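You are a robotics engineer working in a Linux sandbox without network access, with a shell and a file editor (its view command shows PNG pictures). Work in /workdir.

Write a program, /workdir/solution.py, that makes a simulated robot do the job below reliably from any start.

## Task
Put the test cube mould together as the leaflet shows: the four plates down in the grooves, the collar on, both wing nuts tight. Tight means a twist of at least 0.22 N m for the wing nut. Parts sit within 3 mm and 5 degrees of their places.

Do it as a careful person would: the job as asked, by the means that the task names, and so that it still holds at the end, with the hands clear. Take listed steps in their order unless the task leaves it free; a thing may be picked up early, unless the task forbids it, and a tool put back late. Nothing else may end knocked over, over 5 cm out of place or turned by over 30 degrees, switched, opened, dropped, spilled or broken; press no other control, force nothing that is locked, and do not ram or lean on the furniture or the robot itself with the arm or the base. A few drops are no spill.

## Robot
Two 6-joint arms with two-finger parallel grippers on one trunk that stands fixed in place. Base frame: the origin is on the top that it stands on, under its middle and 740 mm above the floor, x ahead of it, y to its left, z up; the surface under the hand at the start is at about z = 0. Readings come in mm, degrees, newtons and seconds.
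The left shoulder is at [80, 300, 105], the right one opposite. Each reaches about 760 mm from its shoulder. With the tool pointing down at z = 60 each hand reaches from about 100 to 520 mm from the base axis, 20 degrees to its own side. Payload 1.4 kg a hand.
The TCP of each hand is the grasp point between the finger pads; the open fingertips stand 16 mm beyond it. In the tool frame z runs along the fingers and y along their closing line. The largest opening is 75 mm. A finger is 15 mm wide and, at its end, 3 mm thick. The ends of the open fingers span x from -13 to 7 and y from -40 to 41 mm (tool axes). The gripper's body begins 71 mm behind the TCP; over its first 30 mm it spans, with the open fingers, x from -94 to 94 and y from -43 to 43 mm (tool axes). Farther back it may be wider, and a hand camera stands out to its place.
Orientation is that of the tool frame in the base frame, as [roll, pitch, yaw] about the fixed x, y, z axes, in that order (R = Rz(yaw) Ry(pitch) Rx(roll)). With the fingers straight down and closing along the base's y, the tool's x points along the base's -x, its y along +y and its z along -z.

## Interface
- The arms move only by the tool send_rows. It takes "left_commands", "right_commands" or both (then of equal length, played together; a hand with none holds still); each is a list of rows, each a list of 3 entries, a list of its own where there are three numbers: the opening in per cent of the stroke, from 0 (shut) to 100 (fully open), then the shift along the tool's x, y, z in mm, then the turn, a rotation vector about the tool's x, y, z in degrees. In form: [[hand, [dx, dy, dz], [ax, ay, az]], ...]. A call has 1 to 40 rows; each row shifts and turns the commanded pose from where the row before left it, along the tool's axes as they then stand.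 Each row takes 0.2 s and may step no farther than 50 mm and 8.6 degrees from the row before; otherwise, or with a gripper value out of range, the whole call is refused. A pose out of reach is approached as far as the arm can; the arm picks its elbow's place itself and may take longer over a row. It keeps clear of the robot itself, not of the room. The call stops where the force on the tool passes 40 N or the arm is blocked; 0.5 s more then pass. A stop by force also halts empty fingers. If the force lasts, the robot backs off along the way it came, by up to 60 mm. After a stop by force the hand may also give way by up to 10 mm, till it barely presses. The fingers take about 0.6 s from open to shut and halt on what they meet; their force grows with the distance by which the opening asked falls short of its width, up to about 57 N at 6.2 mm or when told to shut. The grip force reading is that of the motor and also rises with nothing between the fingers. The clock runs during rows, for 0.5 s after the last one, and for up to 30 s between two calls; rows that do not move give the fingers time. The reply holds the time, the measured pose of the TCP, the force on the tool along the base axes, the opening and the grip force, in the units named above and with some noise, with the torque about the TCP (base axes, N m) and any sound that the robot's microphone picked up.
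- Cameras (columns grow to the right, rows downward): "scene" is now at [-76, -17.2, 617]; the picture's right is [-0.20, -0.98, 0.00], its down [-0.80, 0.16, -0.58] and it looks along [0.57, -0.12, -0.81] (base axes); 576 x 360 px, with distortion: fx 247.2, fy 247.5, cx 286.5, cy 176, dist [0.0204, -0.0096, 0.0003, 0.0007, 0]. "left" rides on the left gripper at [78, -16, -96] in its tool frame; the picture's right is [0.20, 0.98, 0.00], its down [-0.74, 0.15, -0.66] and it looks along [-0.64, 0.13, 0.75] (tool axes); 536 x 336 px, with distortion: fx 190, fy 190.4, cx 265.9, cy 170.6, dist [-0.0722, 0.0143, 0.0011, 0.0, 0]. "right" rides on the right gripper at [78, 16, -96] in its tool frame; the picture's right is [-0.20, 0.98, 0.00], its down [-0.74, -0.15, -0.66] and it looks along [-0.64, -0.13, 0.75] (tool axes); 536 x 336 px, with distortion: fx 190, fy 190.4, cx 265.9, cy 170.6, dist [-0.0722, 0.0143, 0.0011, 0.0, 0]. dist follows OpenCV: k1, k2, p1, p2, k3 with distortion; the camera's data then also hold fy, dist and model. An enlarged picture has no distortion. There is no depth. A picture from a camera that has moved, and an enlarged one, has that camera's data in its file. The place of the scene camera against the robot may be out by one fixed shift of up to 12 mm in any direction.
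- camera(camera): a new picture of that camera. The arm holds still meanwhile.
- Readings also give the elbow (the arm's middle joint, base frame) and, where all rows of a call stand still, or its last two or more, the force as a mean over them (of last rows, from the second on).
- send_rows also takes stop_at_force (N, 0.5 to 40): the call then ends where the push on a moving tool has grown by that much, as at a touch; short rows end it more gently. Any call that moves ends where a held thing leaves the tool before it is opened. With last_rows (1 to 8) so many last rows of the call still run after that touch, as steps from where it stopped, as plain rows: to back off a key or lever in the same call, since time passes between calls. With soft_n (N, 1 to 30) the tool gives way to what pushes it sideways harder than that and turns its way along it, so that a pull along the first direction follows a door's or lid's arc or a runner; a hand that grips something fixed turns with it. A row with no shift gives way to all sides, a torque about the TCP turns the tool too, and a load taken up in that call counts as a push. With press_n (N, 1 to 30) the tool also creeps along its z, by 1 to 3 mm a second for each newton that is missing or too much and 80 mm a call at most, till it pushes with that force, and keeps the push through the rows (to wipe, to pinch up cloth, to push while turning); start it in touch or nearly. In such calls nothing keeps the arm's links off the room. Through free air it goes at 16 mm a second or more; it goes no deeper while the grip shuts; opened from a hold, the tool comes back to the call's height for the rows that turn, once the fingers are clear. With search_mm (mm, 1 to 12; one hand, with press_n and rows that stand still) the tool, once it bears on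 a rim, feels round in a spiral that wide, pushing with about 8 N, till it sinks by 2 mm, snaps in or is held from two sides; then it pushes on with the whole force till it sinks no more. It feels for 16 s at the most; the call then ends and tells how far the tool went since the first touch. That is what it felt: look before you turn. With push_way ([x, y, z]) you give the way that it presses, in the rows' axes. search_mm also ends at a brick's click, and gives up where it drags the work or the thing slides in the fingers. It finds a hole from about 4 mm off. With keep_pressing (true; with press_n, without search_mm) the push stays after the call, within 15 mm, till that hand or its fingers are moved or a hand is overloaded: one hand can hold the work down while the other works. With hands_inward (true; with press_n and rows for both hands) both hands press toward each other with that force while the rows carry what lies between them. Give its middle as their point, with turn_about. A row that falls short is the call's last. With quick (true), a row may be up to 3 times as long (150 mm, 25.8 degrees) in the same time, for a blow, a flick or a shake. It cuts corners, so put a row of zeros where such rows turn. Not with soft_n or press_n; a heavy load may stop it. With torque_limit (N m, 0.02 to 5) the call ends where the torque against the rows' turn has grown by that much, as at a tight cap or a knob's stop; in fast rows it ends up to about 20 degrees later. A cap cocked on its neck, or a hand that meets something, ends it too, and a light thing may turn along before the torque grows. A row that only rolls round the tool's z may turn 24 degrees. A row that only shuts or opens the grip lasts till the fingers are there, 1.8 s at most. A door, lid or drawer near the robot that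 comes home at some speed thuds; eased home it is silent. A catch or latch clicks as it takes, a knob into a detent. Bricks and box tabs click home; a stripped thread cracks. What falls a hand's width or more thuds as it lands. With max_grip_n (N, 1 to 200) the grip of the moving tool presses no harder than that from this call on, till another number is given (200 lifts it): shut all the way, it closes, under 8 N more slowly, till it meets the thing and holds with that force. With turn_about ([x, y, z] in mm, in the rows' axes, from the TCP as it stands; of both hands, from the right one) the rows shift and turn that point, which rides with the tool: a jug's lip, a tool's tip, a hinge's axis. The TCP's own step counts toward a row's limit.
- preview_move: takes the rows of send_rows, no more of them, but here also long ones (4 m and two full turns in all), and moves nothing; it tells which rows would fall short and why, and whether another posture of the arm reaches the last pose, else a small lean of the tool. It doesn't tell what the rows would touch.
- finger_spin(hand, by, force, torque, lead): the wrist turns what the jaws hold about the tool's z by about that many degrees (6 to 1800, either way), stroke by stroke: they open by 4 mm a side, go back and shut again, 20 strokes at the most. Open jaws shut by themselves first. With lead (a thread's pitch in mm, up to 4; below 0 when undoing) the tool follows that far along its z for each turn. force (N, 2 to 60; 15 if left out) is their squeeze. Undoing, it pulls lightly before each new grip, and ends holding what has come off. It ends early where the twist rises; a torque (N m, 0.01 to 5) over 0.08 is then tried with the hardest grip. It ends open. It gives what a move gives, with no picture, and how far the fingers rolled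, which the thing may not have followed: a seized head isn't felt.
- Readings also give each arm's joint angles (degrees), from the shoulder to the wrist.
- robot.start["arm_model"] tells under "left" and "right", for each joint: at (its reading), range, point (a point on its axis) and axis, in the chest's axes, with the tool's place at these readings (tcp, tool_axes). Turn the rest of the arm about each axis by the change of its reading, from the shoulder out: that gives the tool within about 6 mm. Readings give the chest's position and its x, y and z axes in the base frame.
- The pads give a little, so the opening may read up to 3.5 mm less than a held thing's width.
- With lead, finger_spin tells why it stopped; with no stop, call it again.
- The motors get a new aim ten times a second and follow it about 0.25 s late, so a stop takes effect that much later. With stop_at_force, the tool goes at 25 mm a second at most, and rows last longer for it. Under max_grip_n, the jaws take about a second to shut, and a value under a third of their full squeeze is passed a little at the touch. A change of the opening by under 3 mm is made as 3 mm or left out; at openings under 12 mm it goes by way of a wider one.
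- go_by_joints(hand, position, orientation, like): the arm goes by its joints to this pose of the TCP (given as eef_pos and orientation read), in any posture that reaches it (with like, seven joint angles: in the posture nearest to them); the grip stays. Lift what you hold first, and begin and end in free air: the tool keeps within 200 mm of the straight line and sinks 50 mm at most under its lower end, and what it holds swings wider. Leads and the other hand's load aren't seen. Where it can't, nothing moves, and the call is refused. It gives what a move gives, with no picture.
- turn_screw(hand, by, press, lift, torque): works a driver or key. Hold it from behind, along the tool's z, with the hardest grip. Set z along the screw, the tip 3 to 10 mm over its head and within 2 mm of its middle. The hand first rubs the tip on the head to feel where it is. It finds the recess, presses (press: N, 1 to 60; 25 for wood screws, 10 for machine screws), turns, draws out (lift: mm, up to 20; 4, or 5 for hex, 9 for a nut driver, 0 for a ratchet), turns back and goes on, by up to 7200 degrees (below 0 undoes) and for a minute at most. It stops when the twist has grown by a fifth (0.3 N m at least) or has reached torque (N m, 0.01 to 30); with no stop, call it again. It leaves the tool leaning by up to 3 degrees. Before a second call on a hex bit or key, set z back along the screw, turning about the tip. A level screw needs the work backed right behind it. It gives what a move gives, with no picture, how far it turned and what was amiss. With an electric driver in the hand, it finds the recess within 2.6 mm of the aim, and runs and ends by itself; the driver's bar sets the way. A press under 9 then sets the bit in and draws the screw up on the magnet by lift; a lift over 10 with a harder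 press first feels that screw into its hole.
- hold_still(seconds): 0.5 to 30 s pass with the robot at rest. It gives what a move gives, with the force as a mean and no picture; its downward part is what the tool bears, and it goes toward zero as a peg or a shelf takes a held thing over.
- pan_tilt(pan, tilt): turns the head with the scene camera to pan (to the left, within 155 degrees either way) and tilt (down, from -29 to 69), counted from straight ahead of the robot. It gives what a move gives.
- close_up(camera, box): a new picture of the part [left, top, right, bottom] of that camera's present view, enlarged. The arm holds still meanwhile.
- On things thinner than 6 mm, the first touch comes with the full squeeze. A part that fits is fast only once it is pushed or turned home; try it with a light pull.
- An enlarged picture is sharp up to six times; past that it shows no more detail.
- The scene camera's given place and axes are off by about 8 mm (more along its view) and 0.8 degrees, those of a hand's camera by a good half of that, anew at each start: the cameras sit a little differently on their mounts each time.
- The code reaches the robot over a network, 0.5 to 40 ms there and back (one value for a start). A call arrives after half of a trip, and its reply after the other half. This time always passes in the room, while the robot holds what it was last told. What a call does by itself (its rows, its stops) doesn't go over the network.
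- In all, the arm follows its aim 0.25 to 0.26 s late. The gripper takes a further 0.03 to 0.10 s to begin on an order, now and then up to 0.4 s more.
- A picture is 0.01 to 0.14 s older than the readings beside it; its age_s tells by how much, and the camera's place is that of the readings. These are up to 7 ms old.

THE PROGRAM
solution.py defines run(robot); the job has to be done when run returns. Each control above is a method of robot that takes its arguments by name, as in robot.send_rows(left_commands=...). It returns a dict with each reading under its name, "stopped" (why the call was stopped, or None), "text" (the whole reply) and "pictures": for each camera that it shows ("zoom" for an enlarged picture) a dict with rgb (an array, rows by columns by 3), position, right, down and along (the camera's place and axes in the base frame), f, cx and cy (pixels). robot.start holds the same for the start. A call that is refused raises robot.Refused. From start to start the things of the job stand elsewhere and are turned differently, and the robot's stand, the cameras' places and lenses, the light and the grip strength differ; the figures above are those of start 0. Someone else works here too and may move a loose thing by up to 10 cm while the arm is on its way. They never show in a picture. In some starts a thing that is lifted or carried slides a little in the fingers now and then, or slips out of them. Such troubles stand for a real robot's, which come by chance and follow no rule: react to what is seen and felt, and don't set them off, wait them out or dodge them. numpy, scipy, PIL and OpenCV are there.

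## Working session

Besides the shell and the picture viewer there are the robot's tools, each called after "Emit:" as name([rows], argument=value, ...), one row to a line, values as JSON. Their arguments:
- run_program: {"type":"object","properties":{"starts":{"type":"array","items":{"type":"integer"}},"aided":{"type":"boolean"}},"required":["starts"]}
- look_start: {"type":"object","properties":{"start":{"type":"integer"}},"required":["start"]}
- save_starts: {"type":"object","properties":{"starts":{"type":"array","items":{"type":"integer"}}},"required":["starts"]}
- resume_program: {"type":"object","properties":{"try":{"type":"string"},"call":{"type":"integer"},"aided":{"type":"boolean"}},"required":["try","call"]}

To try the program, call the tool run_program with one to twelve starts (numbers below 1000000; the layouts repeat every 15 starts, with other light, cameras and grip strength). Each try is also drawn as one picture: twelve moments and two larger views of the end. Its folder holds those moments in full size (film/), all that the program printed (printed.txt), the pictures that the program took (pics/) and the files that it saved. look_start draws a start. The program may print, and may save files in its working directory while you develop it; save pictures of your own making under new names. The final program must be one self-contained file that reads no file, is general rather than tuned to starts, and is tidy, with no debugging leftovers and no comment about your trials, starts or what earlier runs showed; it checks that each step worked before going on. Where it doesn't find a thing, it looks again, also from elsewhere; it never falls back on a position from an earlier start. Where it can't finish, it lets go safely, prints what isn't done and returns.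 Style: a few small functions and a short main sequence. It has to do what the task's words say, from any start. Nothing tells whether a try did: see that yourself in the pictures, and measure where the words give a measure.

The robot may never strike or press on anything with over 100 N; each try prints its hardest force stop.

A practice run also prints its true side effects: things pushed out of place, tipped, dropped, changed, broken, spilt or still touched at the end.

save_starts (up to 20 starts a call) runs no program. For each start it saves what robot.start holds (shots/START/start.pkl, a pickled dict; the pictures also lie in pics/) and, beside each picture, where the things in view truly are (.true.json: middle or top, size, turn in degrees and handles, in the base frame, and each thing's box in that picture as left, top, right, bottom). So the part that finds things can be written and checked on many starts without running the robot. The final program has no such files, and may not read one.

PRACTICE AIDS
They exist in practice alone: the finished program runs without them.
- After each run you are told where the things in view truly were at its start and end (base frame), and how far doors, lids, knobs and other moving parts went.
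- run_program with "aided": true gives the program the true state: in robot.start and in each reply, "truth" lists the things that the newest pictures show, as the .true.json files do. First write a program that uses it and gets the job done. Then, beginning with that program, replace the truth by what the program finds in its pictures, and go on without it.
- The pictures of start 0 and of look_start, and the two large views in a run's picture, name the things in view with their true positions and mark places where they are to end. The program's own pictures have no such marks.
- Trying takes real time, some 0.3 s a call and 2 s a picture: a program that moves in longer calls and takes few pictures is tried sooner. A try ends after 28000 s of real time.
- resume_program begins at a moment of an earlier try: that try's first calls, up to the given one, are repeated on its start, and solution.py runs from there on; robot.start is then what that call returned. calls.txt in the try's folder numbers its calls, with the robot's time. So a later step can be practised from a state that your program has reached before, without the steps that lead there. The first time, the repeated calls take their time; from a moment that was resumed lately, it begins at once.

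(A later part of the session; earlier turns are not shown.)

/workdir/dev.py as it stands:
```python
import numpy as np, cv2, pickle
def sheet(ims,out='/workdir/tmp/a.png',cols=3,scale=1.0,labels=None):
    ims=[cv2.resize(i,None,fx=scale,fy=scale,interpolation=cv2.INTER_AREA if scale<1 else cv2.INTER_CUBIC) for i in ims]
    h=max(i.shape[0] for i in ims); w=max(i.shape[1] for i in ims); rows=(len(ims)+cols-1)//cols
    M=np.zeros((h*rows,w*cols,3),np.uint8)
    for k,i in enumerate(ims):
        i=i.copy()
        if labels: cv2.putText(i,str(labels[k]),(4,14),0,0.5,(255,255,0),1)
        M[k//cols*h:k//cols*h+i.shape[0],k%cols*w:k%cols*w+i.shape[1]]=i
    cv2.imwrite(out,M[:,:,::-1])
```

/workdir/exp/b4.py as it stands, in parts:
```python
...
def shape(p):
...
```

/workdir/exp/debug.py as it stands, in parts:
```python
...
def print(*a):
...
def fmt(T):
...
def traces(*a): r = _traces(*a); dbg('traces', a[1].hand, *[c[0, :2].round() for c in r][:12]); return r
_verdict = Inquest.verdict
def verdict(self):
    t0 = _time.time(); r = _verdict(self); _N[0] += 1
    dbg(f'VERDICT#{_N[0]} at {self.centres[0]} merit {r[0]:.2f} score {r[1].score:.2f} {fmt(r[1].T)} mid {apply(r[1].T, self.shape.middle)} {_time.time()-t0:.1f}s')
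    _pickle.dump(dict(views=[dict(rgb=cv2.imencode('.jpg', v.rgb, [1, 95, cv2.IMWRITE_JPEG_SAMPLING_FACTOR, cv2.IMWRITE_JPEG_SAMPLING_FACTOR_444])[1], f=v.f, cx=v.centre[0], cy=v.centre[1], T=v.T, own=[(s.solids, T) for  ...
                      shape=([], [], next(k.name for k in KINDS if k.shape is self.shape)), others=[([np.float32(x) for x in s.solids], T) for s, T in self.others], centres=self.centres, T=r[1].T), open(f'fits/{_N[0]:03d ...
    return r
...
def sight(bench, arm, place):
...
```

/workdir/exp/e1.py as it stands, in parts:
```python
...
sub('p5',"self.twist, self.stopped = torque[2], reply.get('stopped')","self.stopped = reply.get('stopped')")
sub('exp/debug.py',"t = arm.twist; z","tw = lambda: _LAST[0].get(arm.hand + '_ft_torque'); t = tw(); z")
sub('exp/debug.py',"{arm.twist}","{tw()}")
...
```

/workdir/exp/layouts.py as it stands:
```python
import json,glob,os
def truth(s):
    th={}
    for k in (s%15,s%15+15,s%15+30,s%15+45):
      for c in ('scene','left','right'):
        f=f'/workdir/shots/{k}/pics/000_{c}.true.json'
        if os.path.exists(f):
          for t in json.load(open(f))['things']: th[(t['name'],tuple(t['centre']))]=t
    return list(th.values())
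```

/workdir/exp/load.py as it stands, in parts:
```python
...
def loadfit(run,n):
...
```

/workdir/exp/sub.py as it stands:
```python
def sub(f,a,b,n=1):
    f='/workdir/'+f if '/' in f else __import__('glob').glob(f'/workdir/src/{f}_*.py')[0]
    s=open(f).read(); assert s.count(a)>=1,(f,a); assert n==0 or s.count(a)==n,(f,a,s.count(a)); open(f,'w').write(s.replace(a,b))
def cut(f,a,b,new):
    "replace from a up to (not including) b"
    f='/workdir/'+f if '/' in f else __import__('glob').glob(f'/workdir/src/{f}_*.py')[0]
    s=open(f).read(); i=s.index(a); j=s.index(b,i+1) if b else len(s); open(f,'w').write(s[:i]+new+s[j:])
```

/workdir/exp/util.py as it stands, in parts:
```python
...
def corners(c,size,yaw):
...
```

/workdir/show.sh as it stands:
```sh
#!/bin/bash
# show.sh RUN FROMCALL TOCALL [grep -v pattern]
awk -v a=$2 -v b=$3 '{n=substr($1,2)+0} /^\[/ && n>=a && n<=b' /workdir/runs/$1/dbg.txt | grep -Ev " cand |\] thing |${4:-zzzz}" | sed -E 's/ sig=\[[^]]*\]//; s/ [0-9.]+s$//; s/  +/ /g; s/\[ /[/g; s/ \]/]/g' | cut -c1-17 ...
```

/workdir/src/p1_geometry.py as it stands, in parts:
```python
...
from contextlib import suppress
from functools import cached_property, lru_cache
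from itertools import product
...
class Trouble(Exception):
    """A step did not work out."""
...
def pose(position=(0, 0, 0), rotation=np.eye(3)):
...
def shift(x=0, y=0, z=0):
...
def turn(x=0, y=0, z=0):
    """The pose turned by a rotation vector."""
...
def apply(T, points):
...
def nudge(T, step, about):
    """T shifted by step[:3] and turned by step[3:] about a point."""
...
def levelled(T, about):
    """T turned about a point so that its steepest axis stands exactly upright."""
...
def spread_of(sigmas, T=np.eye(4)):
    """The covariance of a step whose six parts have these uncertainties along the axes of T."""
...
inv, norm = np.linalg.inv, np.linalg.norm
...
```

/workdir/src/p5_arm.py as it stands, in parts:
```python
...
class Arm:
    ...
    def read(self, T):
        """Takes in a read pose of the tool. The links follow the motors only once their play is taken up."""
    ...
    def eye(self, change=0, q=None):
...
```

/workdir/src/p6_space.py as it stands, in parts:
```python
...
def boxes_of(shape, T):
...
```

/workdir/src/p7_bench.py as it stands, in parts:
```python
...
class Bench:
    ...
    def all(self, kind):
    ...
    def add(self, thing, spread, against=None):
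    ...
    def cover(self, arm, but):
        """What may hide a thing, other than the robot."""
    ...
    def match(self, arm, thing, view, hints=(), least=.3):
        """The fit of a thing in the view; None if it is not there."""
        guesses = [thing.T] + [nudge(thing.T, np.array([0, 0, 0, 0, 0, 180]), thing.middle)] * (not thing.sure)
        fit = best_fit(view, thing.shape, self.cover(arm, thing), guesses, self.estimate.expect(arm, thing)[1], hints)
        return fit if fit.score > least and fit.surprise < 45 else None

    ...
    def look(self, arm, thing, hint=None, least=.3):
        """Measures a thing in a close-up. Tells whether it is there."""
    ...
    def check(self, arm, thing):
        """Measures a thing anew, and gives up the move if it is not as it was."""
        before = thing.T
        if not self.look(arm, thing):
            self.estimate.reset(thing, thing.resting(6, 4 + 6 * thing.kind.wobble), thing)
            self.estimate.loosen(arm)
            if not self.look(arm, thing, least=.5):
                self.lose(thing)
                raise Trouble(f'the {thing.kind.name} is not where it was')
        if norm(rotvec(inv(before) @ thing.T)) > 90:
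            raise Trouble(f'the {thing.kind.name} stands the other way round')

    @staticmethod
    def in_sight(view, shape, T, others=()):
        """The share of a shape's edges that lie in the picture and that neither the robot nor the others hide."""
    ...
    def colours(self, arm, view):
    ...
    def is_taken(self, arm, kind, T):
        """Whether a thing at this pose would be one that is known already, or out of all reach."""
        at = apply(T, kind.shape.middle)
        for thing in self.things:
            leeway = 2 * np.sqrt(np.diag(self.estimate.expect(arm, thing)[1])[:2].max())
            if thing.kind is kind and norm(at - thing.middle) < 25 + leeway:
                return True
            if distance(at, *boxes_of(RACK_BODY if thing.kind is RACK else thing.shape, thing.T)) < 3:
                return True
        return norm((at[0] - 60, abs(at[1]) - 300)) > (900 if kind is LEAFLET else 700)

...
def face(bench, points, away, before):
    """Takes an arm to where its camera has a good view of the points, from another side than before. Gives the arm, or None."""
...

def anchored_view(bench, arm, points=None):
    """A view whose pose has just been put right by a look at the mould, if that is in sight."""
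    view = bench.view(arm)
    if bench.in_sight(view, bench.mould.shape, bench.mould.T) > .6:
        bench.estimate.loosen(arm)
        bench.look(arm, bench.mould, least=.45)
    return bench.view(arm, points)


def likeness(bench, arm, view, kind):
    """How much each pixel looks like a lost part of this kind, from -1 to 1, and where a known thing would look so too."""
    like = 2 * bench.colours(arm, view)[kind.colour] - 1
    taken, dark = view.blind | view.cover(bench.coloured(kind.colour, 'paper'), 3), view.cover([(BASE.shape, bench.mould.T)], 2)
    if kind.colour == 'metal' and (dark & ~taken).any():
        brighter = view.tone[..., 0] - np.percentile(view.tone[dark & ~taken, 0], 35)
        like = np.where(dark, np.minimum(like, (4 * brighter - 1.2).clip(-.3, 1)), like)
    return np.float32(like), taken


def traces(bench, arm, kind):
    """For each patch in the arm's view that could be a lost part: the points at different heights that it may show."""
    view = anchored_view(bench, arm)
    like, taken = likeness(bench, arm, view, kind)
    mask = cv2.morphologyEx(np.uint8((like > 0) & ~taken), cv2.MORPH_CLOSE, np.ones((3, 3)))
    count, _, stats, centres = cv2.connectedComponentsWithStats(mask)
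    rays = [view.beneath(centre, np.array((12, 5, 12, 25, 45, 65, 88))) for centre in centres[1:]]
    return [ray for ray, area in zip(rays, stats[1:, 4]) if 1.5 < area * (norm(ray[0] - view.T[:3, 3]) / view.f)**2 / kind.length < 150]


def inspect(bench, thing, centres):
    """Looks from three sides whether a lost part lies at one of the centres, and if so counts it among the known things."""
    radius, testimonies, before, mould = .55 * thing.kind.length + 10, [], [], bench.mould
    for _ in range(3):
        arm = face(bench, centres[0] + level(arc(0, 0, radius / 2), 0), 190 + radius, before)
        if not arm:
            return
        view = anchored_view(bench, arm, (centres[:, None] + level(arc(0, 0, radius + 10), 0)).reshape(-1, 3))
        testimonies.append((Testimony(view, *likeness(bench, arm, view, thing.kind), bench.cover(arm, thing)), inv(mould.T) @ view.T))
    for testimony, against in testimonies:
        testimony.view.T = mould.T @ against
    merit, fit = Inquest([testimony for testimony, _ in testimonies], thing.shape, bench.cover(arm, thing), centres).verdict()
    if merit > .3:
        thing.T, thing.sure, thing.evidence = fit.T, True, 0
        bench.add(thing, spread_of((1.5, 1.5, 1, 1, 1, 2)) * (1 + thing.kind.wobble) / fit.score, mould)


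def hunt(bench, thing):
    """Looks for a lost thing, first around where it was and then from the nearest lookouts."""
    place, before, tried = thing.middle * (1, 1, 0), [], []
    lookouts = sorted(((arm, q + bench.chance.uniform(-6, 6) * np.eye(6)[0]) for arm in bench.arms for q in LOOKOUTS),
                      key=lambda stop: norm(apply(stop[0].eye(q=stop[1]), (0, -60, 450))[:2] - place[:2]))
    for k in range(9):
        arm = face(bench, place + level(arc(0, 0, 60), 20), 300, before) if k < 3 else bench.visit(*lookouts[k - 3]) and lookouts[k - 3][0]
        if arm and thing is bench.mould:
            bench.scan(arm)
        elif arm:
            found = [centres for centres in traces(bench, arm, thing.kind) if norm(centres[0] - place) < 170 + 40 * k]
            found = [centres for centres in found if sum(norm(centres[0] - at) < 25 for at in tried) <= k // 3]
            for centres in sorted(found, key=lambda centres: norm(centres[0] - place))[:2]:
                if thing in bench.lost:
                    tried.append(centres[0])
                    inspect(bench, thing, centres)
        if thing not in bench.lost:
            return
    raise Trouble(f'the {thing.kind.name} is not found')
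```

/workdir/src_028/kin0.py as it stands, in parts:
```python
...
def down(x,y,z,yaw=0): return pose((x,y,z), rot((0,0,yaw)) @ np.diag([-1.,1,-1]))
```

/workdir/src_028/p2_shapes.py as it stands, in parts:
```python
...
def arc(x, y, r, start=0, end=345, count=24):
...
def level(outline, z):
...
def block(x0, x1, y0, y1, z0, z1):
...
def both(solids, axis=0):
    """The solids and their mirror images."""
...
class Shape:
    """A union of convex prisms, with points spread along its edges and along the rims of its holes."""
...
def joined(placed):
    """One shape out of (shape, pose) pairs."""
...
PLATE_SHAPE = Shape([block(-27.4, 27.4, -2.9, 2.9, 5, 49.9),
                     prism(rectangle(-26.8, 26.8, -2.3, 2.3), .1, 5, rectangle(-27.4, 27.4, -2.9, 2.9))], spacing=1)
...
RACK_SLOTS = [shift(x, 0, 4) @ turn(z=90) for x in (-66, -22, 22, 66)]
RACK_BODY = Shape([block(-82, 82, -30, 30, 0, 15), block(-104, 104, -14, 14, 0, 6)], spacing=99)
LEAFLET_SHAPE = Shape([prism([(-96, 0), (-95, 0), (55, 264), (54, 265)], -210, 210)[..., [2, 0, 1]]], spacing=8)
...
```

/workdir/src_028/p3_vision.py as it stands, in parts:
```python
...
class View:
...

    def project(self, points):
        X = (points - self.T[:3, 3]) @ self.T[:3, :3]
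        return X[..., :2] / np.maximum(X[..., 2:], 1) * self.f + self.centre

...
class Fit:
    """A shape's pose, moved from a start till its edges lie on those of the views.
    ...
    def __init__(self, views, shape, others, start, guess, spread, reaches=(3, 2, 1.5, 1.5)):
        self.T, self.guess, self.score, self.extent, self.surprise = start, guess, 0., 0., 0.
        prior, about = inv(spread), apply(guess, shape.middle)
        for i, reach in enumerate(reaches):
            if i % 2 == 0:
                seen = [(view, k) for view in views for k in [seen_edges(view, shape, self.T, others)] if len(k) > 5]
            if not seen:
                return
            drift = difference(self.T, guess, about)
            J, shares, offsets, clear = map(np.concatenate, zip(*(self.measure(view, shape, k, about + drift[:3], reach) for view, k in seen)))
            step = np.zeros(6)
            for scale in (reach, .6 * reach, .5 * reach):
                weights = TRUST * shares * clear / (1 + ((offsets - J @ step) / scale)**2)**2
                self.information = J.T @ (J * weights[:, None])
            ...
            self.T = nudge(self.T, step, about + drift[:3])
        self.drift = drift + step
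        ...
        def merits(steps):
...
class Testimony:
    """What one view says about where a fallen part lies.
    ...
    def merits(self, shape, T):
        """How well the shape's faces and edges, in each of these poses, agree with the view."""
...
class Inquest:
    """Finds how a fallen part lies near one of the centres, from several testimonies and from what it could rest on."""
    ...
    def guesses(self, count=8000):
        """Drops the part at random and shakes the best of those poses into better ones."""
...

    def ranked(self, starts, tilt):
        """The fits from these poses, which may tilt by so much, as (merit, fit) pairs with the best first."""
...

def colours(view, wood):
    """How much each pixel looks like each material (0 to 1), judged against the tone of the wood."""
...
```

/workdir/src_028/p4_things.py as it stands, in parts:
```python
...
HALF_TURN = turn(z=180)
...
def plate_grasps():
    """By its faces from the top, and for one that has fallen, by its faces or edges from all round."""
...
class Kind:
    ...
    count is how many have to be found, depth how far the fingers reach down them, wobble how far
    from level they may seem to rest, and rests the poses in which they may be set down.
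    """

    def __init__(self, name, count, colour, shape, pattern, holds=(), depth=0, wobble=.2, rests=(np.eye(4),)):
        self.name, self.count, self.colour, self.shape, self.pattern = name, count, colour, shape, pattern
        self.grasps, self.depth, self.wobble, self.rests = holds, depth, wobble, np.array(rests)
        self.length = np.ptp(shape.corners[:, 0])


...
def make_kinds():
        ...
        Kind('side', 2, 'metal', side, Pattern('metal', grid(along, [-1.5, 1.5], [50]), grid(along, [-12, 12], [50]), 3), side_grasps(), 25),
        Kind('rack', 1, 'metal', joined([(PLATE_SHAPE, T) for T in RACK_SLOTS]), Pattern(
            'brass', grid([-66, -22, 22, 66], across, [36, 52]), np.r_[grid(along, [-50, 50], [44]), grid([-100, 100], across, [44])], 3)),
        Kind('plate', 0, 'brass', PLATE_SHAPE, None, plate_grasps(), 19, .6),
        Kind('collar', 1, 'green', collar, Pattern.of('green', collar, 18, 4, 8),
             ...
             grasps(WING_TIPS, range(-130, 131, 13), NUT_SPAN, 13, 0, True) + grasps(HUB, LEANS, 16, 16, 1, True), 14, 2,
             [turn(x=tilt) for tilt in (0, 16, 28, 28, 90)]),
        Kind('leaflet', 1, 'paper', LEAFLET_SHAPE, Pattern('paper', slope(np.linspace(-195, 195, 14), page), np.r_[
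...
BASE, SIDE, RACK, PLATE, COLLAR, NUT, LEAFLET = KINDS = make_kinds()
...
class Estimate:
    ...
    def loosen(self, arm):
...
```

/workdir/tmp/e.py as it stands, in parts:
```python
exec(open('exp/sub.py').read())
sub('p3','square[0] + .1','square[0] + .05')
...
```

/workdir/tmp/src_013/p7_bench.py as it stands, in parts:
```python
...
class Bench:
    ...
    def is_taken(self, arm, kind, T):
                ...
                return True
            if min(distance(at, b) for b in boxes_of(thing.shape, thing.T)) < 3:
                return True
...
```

View /workdir/tmp/a.png

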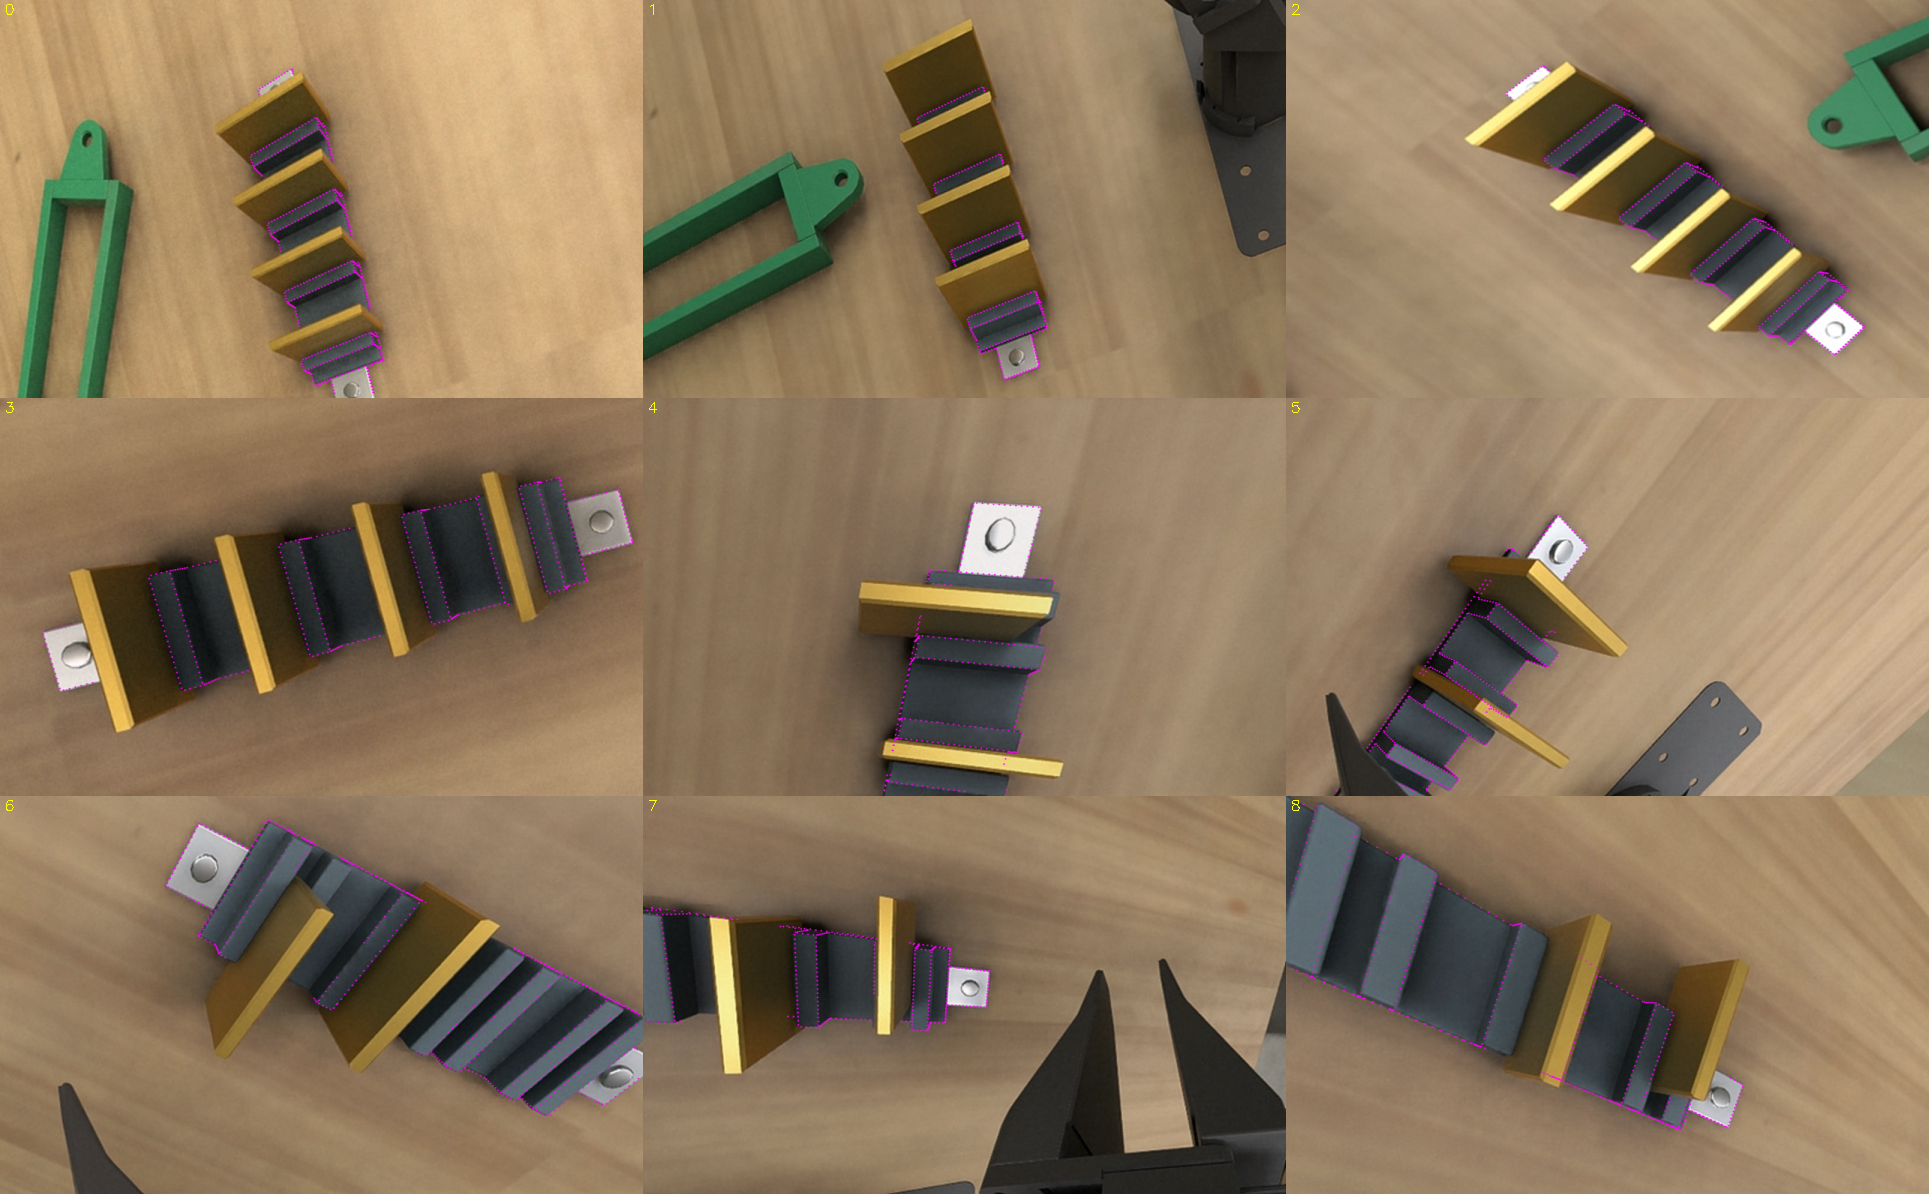

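```bash
cd /workdir && python3 - <<'E'
exec(open('exp/sub.py').read())
sub('p2',"RACK_BODY = Shape([block(-82, 82, -30, 30, 0, 15), block(-104, 104, -14, 14, 0, 6)], spacing=99)",
"RACK_BODY = Shape([block(-85, 85, -22, 22, 0, 3.8)] + both([block(85, 106.5, -11.5, 11.5, 0, 1)] + [\n    block(x, x + 7, -22, 22, 3.8, 17.6) for x in (10.4, 26.6, 54.4, 70.6)]))")
sub('p4',"joined([(PLATE_SHAPE, T) for T in RACK_SLOTS])","joined([(RACK_BODY, np.eye(4))] + [(PLATE_SHAPE, T) for T in RACK_SLOTS])")
sub('p7',"boxes_of(RACK_BODY if thing.kind is RACK else thing.shape, thing.T)","boxes_of(thing.shape, thing.T)")
# twins
sub('p4','''    from level they may seem to rest, and rests the poses in which they may be set down.
    """

    def __init__(self, name, count, colour, shape, pattern, holds=(), depth=0, wobble=.2, rests=(np.eye(4),)):''','''    from level they may seem to rest, rests the poses in which they may be set down, and twin
    the turn about their middle after which they look much the same.
    """

    def __init__(self, name, count, colour, shape, pattern, holds=(), depth=0, wobble=.2, rests=(np.eye(4),), twin=HALF_TURN):''')
sub('p4','''        self.length = np.ptp(shape.corners[:, 0])
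''','''        self.length, self.twin = np.ptp(shape.corners[:, 0]), pose(shape.middle) @ twin @ pose(-shape.middle)
''')
sub('p4',"plate_grasps(), 19, .6),","plate_grasps(), 19, .6, twin=turn(y=90)),")
sub('p4',"[turn(x=tilt) for tilt in (0, 16, 28, 28, 90)]),","[turn(x=tilt) for tilt in (0, 16, 28, 28, 90)], turn(y=180)),")
sub('p7',"[nudge(thing.T, np.array([0, 0, 0, 0, 0, 180]), thing.middle)] * (not thing.sure)","[thing.T @ thing.kind.twin] * (not thing.sure)")
sub('p7','''> 90:
            raise Trouble(f'the {thing.kind.name} stands the other way round')''','''> 60:
            raise Trouble(f'the {thing.kind.name} stands another way round')''')
# inquest
sub('p1','from functools','from copy import copy\nfrom functools')
sub('p3','''    def project(self, points):''','''    def shifted(self, by):
        view = copy(self)
        view.T, view.own = pose(by) @ self.T, [(shape, pose(by) @ T) for shape, T in self.own]
        return view

    def project(self, points):''')
cut('p3','    def ranked(self, starts, tilt):','def colours(view','''    def fitted(self, T, tilt):
        """The fit from a pose that may tilt by so much, with each camera allowed to be a few mm off."""
        views, spread = [testimony.view for testimony in self.testimonies], spread_of((4, 4, 4, tilt, tilt, 8))
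        start = T
        for leeway, reaches in ((3, (12, 8, 5, 3)), (1.5, (5, 3))):
            fits = [Fit([view], self.shape, self.others, start, start, spread_of([leeway] * 3 + [.5] * 3), reaches) for view in views]
            offsets = np.array([fit.drift[:3] for fit in fits])
            views = [view.shifted(offsets.mean(0) - offset) for view, offset in zip(views, offsets)]
            fit = Fit(views, self.shape, self.others, pose(offsets.mean(0)) @ start, T, spread, (6, 4, 2, 2))
            start = fit.T
        return fit

    def ranked(self, starts, tilt):
        """The fits from these poses as (merit, fit) pairs, the best first."""
        fits = [self.fitted(T, tilt) for T in starts]
        edges = np.array([(fit.score - .3) * fit.extent for fit in fits]) / max(fit.extent + 1 for fit in fits)
        return sorted(zip(self.merits(np.array([fit.T for fit in fits])) + edges, fits), key=lambda pair: -pair[0])

    def verdict(self, twin):
        """The best (merit, fit) pair; the part is rather taken to lie square than askew."""
        middle = self.shape.middle
        flips = [pose(middle) @ turn(*axis) @ pose(-middle) for axis in 180 * np.eye(4, 3)] + [twin]
        starts = [fit.T @ flip for _, fit in self.ranked(self.guesses(), 8)[:3] for flip in flips]
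        askew, square = self.ranked(starts, 8)[0], self.ranked([levelled(T, apply(T, middle)) for T in starts], .1)[0]
        return askew if askew[0] > square[0] + .05 else square


''')
sub('p3',"self.T, self.guess, self.score, self.extent, self.surprise = start, guess, 0., 0., 0.","self.T, self.guess, self.drift, self.score, self.extent, self.surprise = start, guess, np.zeros(6), 0., 0., 0.")
cut('p7','def anchored_view(','def likeness(','''def landmark(bench, point):
    """The mould or the rack, whichever is nearer."""
    return min(bench.all(BASE) + bench.all(RACK), key=lambda thing: norm(thing.middle - point))


def anchored_view(bench, arm, anchor, points=None):
    """A view whose pose has just been put right by a look at a known thing, if that is in sight."""
    if bench.in_sight(bench.view(arm), anchor.shape, anchor.T) > .6:
        bench.estimate.loosen(arm)
        bench.look(arm, anchor, least=.45)
    return bench.view(arm, points)


''')
sub('p7','def traces(bench, arm, kind):','def traces(bench, arm, kind, anchor):')
sub('p7','view = anchored_view(bench, arm)\n','view = anchored_view(bench, arm, anchor)\n')
cut('p7','    radius, testimonies, before, mould =','def hunt(','''    radius, testimonies, before, anchor = .55 * thing.kind.length + 10, [], [], landmark(bench, centres[0])
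    for _ in range(3):
        arm = face(bench, centres[0] + level(arc(0, 0, radius / 2), 0), 190 + radius, before)
        if not arm:
            return
        view = anchored_view(bench, arm, anchor, (centres[:, None] + level(arc(0, 0, radius + 10), 0)).reshape(-1, 3))
        testimonies.append((Testimony(view, *likeness(bench, arm, view, thing.kind), bench.cover(arm, thing)), inv(anchor.T) @ view.T))
    for testimony, against in testimonies:
        testimony.view.T = anchor.T @ against
    merit, fit = Inquest([testimony for testimony, _ in testimonies], thing.shape, bench.cover(arm, thing), centres).verdict(thing.kind.twin)
    if merit > .3:
        thing.T, thing.sure, thing.evidence = fit.T, thing.kind is not PLATE, 0
        bench.add(thing, spread_of((1.5, 1.5, 1, 1, 1, 2)) * (1 + thing.kind.wobble) / fit.score, anchor)


''')
sub('p7','traces(bench, arm, thing.kind)','traces(bench, arm, thing.kind, landmark(bench, place))')
sub('exp/debug.py','def verdict(self):\n    t0 = _time.time(); r = _verdict(self)','def verdict(self, twin):\n    t0 = _time.time(); r = _verdict(self, twin)')
E
cat > exp/h3.py <<'E'
exec(open('exp/load.py').read())
import re
for arg in sys.argv[1:]:
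    run,n=arg.split(':'); d=loadfit(run,int(n)); kind=next(k for k in KINDS if k.name==d['name'])
    others=[(RACK_BODY if len(s.solids)==2 and np.ptp(s.corners[:,0])>200 else s,T) for s,T in d['others']]
    W=[Testimony(v,np.float32(l)/100,np.zeros(l.shape,bool),others) for v,l in zip(d['views'],d['likes'])]
    t0=time.time(); m,fit=Inquest(W,kind.shape,others,d['centres']).verdict(kind.twin)
    print(arg,kind.name,f'{time.time()-t0:.0f}s {m:.2f} {fit.score:.2f}',fmt(fit.T),apply(fit.T,kind.shape.middle),'was',fmt(d['T']),flush=True)
E
grep -H VERDICT runs/028_start*/dbg.txt | sed -E 's|runs/(.*)/dbg.txt.*VERDICT#([0-9]+).*merit (....).*|\1:\2 \3|' | tr '\n' ' '; python3 - 028_start34:{41,82,84,85,88,89,92,94,96} < exp/h3.py
```

```text
028_start30:212 0.82 028_start30:216 0.63 028_start31:98 0.03 028_start31:100 0.18 028_start31:103 0.35 028_start31:152 0.78 028_start31:200 0.91 028_start31:203 0.87 028_start32:119 0.97 028_start33:184 0.88 028_start33:186 0.78 028_start33:268 0.92 028_start33:285 0.30 028_start34:41 0.69 028_start34:82 0.17 028_start34:84 0.14 028_start34:85 0.17 028_start34:88 0.23 028_start34:89 0.34 028_start34:92 0.21 028_start34:94 0.15 028_start34:96 0.33 028_start36:107 1.04 028_start36:110 0.88 028_start36:113 0.89 028_start36:114 0.82 028_start36:116 1.00 028_start39:76 0.72 028_start42:133 0.54 028_start34:41 side 18s 0.75 0.81 (185.8,18.6,8.4|0.0,0.0,-85.0) [185.76  18.56  33.53] was (185.7,18.5,9.0|0.0,0.0,-85.0)
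028_start34:82 plate 11s 0.52 0.71 (253.4,-360.5,2.9|-0.0,0.0,0.8) [ 253.42 -360.45   27.91] was (255.4,-357.5,63.9|-169.3,-16.8,176.8)
028_start34:84 plate 11s 0.40 0.69 (254.4,-363.2,6.0|-0.1,0.1,0.1) [ 254.48 -363.17   30.98] was (255.3,-365.1,61.4|176.4,-5.6,179.6)
028_start34:85 plate 11s 0.31 0.68 (254.4,-361.9,3.2|-0.1,0.0,0.9) [ 254.44 -361.89   28.15] was (252.8,-360.1,60.6|180.0,0.0,1.6)
028_start34:88 plate 10s 0.46 0.78 (253.0,-362.0,4.5|-1.6,1.4,0.6) [ 253.64 -361.32   29.45] was (254.6,-362.1,64.8|177.0,-2.4,-179.6)
028_start34:89 plate 11s 0.26 0.64 (254.0,-361.3,5.6|-0.1,0.1,0.1) [ 254.04 -361.27   30.63] was (231.9,-377.3,30.0|-91.7,57.3,-91.0)
028_start34:92 plate 11s 0.34 0.60 (254.2,-360.6,9.2|-0.0,0.1,0.5) [ 254.22 -360.6    34.23] was (254.1,-360.0,9.3|-1.1,0.6,0.5)
028_start34:94 plate 11s 0.46 0.73 (254.8,-358.8,3.4|-0.1,0.0,0.6) [ 254.77 -358.73   28.45] was (253.9,-357.5,14.6|0.0,-0.0,177.5)
028_start34:96 plate 11s 0.43 0.49 (252.5,-357.2,58.0|-180.0,-0.1,0.6) [ 252.57 -357.19   32.95] was (275.3,-361.0,41.3|-123.4,85.1,56.2)
```

```bash
cd /workdir && python3 - 028_start30:{212,216} 028_start31:{98,100,103,152,200,203} 028_start32:119 028_start33:{184,186,268,285} 028_start36:{107,110,113} 028_start39:76 028_start42:133 < exp/h3.py; ./show.sh 028_start31 215 300 'fit#|line|settle|swing|grip' | head -30
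```

```text
028_start30:212 nut 12s 0.85 0.68 (186.1,279.4,9.3|-112.4,-0.9,123.0) [176.91 273.52   4.75] was (186.8,279.5,13.4|-113.4,-2.3,122.8)
028_start30:216 nut 12s 0.65 0.64 (193.5,254.3,7.7|-112.1,-0.5,120.6) [184.06 248.75   3.27] was (194.5,254.6,18.2|-109.2,4.6,120.9)
028_start31:98 plate 10s 0.56 0.63 (238.8,-152.5,6.0|-0.1,0.1,1.4) [ 238.84 -152.45   30.96] was (239.3,-152.1,58.1|180.0,0.0,2.1)
028_start31:100 plate 10s 0.54 0.75 (239.1,-150.2,5.3|0.1,0.0,1.7) [ 239.13 -150.19   30.31] was (236.4,-147.7,9.3|1.9,3.6,0.6)
028_start31:103 plate 11s 0.67 0.71 (245.9,-152.1,6.0|0.0,-0.0,2.1) [ 245.93 -152.1    31.02] was (249.4,-155.4,67.6|-176.4,4.6,1.3)
028_start31:152 nut 10s 0.90 0.61 (277.2,45.9,10.1|-113.5,0.5,-34.2) [283.24  54.87   5.4 ] was (276.6,45.8,11.1|-109.7,-4.3,-32.6)
028_start31:200 nut 10s 0.71 0.62 (405.9,446.9,6.0|-112.6,0.8,82.4) [395.03 448.27   1.42] was (404.7,445.9,12.8|-111.5,3.3,82.6)
028_start31:203 nut 11s 0.51 0.42 (408.3,446.3,1.3|-90.0,-0.0,81.9) [396.61 447.99   1.33] was (405.2,445.9,13.0|-114.4,-6.0,86.3)
028_start32:119 collar 21s 1.09 0.87 (403.0,-301.2,-0.4|-0.0,0.2,15.2) [ 403.03 -301.13    9.87] was (399.6,-302.8,0.4|-0.0,0.3,15.1)
028_start33:184 nut 13s 0.91 0.63 (198.5,327.1,5.1|-90.0,-0.0,-91.5) [210.31 326.73   5.1 ] was (198.8,327.6,9.0|-90.0,0.0,-91.2)
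028_start33:186 nut 12s 0.93 0.66 (199.4,326.4,3.9|-90.0,-0.0,-91.4) [211.21 326.12   3.86] was (199.3,326.2,8.0|-90.0,-0.0,-91.6)
028_start33:268 nut 12s 1.02 0.70 (283.4,278.5,4.9|-89.3,7.0,-50.7) [292.58 285.98   5.07] was (283.7,279.3,6.6|-90.0,0.0,-51.0)
028_start33:285 nut 10s 0.61 0.64 (155.0,-29.2,88.1|0.0,-0.1,-172.1) [155.05 -29.21  99.9 ] was (154.7,-30.3,89.6|0.0,0.1,8.7)
028_start36:107 collar 21s 1.15 0.88 (666.4,-281.6,-1.1|0.0,-0.1,-74.4) [ 666.35 -281.58    9.11] was (667.4,-282.0,-1.9|-0.0,0.3,105.4)
028_start36:110 collar 23s 1.18 0.89 (662.9,-276.7,-1.0|-0.0,0.1,107.1) [ 662.94 -276.66    9.23] was (662.5,-278.4,-3.1|-0.0,-0.0,107.1)
028_start36:113 collar 23s 1.06 0.91 (641.3,-281.3,-3.6|-0.0,-0.0,121.7) [ 641.27 -281.29    6.61] was (641.6,-281.6,18.0|180.0,-0.1,121.5)
028_start39:76 plate 12s 0.72 0.71 (353.0,-316.7,-0.2|-0.1,-0.0,155.4) [ 352.99 -316.78   24.84] was (352.4,-316.6,47.8|-180.0,0.0,-24.3)
028_start42:133 nut 12s 0.75 0.69 (256.5,239.7,6.6|-89.4,-7.9,145.8) [249.86 229.89   6.7 ] was (256.6,241.9,7.4|-86.4,-21.7,150.7)
[221 t526] VERDICT#100 at [189.7 -146.6 12.] merit 0.18 score 0.55 (236.4,-147.7,9.3|1.9,3.6,0.6) mid [237.9 -148.5 34.3]
[225 t538] traces right [254. -135.]
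[235 t556] VERDICT#103 at [253.5 -134.8 12.] merit 0.35 score 0.45 (249.4,-155.4,67.6|-176.4,4.6,1.3) mid [247.4 -153.9 42.7]
[235 t556] hunt gives 
[235 t556] PLAN 15.8 pick right plate(249.4,-155.4,67.6|-176.4,4.6,1.3) g44
[247 t607] held moved [-8.1 -0.3 6.4 -0. 0.3 -0.4] w 54.6
[247 t607] PLAN 13.4 hand_over right (372.3,119.4,141.4|49.6,52.3,-153.4) g7
[250 t639] held moved [-0.6 0.4 -0.3 0.2 0.3 0.2] w 54.6
[264 t668] held moved [0.1 -0.4 0.2 -0.3 -0.5 -0.6] w 5.5
[264 t668] PLAN 0.7 insert left (-84.0,0.0,8.0|0.0,0.0,90.0)
[272 t704] held moved [0. -0. 0.1 0.2 0.2 -0.2] w 5.5
[276 t709] held moved [-0.1 -0.3 0.2 0. 0.1 0.5] w 5.5
[276 t709] SIGHT [-0.9 4.3 55.6 0.8 -0.3 -0.5] ekf [-0.4 3.9 55.1 0.7 -0. -0.2]
[280 t730] corner trace
[280 t730] CORNER [0.8 0. -6.9 -0. -0.2 0.5]
[280 t730] WORK plate to 44 True z=[-6.9] first=[0.8 0. -6.9 -0. -0.2 0.5] last=[0.8 0. -6.9 -0. -0.2 0.5]
[281 t734] WORK plate to 2 True z=[-48.7] first=[0. 0.5 -48.7 0.1 0. -0.] last=[0. 0.5 -48.7 0.1 0. -0.]
[281 t734] RELEASE left (263.0,262.6,8.3|0.3,-0.1,83.8) base(346.5,253.6,-0.2|0.1,0.3,-6.2)
[284 t738] HOME plate
[284 t738] PLAN 0.7 pick left collar(431.4,20.0,0.0|-0.1,0.2,59.4) g0
[298 t770] held moved [1.2 -0.2 1.1 0.1 0.1 -0.1] w 67.9
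[298 t770] PLAN 1.7 insert left (0.0,0.0,58.0|0.0,0.0,0.0)
```

```bash
cd /workdir && python3 - <<'E'
exec(open('exp/sub.py').read())
sub('p3','''            offsets = np.array([fit.drift[:3] for fit in fits])
            views = [view.shifted(offsets.mean(0) - offset) for view, offset in zip(views, offsets)]
            fit = Fit(views, self.shape, self.others, pose(offsets.mean(0)) @ start, T, spread, (6, 4, 2, 2))
''','''            common = np.mean([fit.drift[:3] for fit in fits], 0) * (1, 1, 0)
            views = [view.shifted(common - fit.drift[:3]) for view, fit in zip(views, fits)]
            fit = Fit(views, self.shape, self.others, pose(common) @ start, T, spread, (6, 4, 2, 2))
''')
sub('p3','''    def ranked(self, starts, tilt):
        """The fits from these poses as (merit, fit) pairs, the best first."""
        fits = [self.fitted(T, tilt) for T in starts]
''','''    def ranked(self, starts, tilt):
        """The fits from these poses as (merit, fit) pairs, the best first."""
        fits = [self.fitted(self.on_bench(T), tilt) for T in starts]
''')
sub('p3','''    def fitted(self, T, tilt):''','''    def on_bench(self, T):
        """The pose, brought to rest on the bench if it is about that low."""
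        lowest = self.shape.lowest(T)
        return shift(z=-lowest) @ T if lowest < 2.5 else T

    def fitted(self, T, tilt):''')
E
python3 - 028_start30:{212,216} 028_start31:{98,152,200,203} 028_start33:{184,268,285} 028_start36:113 028_start39:76 028_start42:133 028_start34:{82,85,89,92,96} < exp/h3.py
```

```text
028_start30:212 nut 12s 0.88 0.68 (186.1,279.4,10.8|-112.4,-1.0,123.0) [176.89 273.53   6.29] was (186.8,279.5,13.4|-113.4,-2.3,122.8)
028_start30:216 nut 13s 0.80 0.64 (193.5,254.5,14.1|-112.1,-1.0,120.5) [184.04 248.97   9.67] was (194.5,254.6,18.2|-109.2,4.6,120.9)
028_start31:98 plate 11s 0.61 0.70 (237.3,-153.0,5.4|-1.0,1.6,1.5) [ 238.05 -152.52   30.34] was (239.3,-152.1,58.1|180.0,0.0,2.1)
028_start31:152 nut 12s 0.89 0.61 (277.1,45.9,11.2|-113.5,0.6,-34.2) [283.17  54.91   6.47] was (276.6,45.8,11.1|-109.7,-4.3,-32.6)
028_start31:200 nut 12s 0.92 0.64 (406.2,447.4,10.8|-112.6,-0.7,82.4) [395.39 448.92   6.22] was (404.7,445.9,12.8|-111.5,3.3,82.6)
028_start31:203 nut 12s 0.90 0.67 (409.3,447.8,10.4|-110.4,-1.5,83.0) [398.33 449.23   6.27] was (405.2,445.9,13.0|-114.4,-6.0,86.3)
028_start33:184 nut 13s 0.98 0.63 (198.5,327.0,7.9|-90.0,-0.0,-91.5) [210.3  326.73   7.92] was (198.8,327.6,9.0|-90.0,0.0,-91.2)
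028_start33:268 nut 10s 1.04 0.70 (283.4,278.5,7.6|-89.3,7.1,-50.7) [292.56 285.98   7.76] was (283.7,279.3,6.6|-90.0,0.0,-51.0)
028_start33:285 nut 8s 0.61 0.64 (155.0,-29.2,88.2|0.0,-0.1,-172.1) [155.05 -29.21 100.03] was (154.7,-30.3,89.6|0.0,0.1,8.7)
028_start36:113 collar 18s 1.21 0.91 (641.3,-281.3,-0.8|0.0,0.0,-58.3) [ 641.26 -281.28    9.44] was (641.6,-281.6,18.0|180.0,-0.1,121.5)
028_start39:76 plate 9s 0.71 0.68 (353.0,-317.2,49.9|179.9,-0.0,155.4) [ 352.98 -317.2    24.93] was (352.4,-316.6,47.8|-180.0,0.0,-24.3)
028_start42:133 nut 13s 0.81 0.68 (256.7,239.8,7.9|-89.1,-7.0,145.8) [250.07 229.95   8.12] was (256.6,241.9,7.4|-86.4,-21.7,150.7)
028_start34:82 plate 11s 0.53 0.69 (253.4,-360.5,5.0|-0.1,0.0,0.9) [ 253.45 -360.52   30.  ] was (255.4,-357.5,63.9|-169.3,-16.8,176.8)
028_start34:85 plate 11s 0.31 0.65 (224.3,-359.4,26.6|-126.5,90.0,-125.5) [ 249.26 -358.95   26.63] was (252.8,-360.1,60.6|180.0,0.0,1.6)
028_start34:89 plate 10s 0.30 0.59 (253.9,-360.9,7.6|-0.0,0.0,-1.4) [ 253.92 -360.85   32.58] was (231.9,-377.3,30.0|-91.7,57.3,-91.0)
028_start34:92 plate 9s 0.36 0.60 (254.2,-360.6,6.4|-0.0,0.1,0.5) [ 254.23 -360.56   31.39] was (254.1,-360.0,9.3|-1.1,0.6,0.5)
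028_start34:96 plate 11s 0.44 0.50 (252.6,-357.2,60.1|-180.0,-0.1,0.5) [ 252.65 -357.19   35.1 ] was (275.3,-361.0,41.3|-123.4,85.1,56.2)
```

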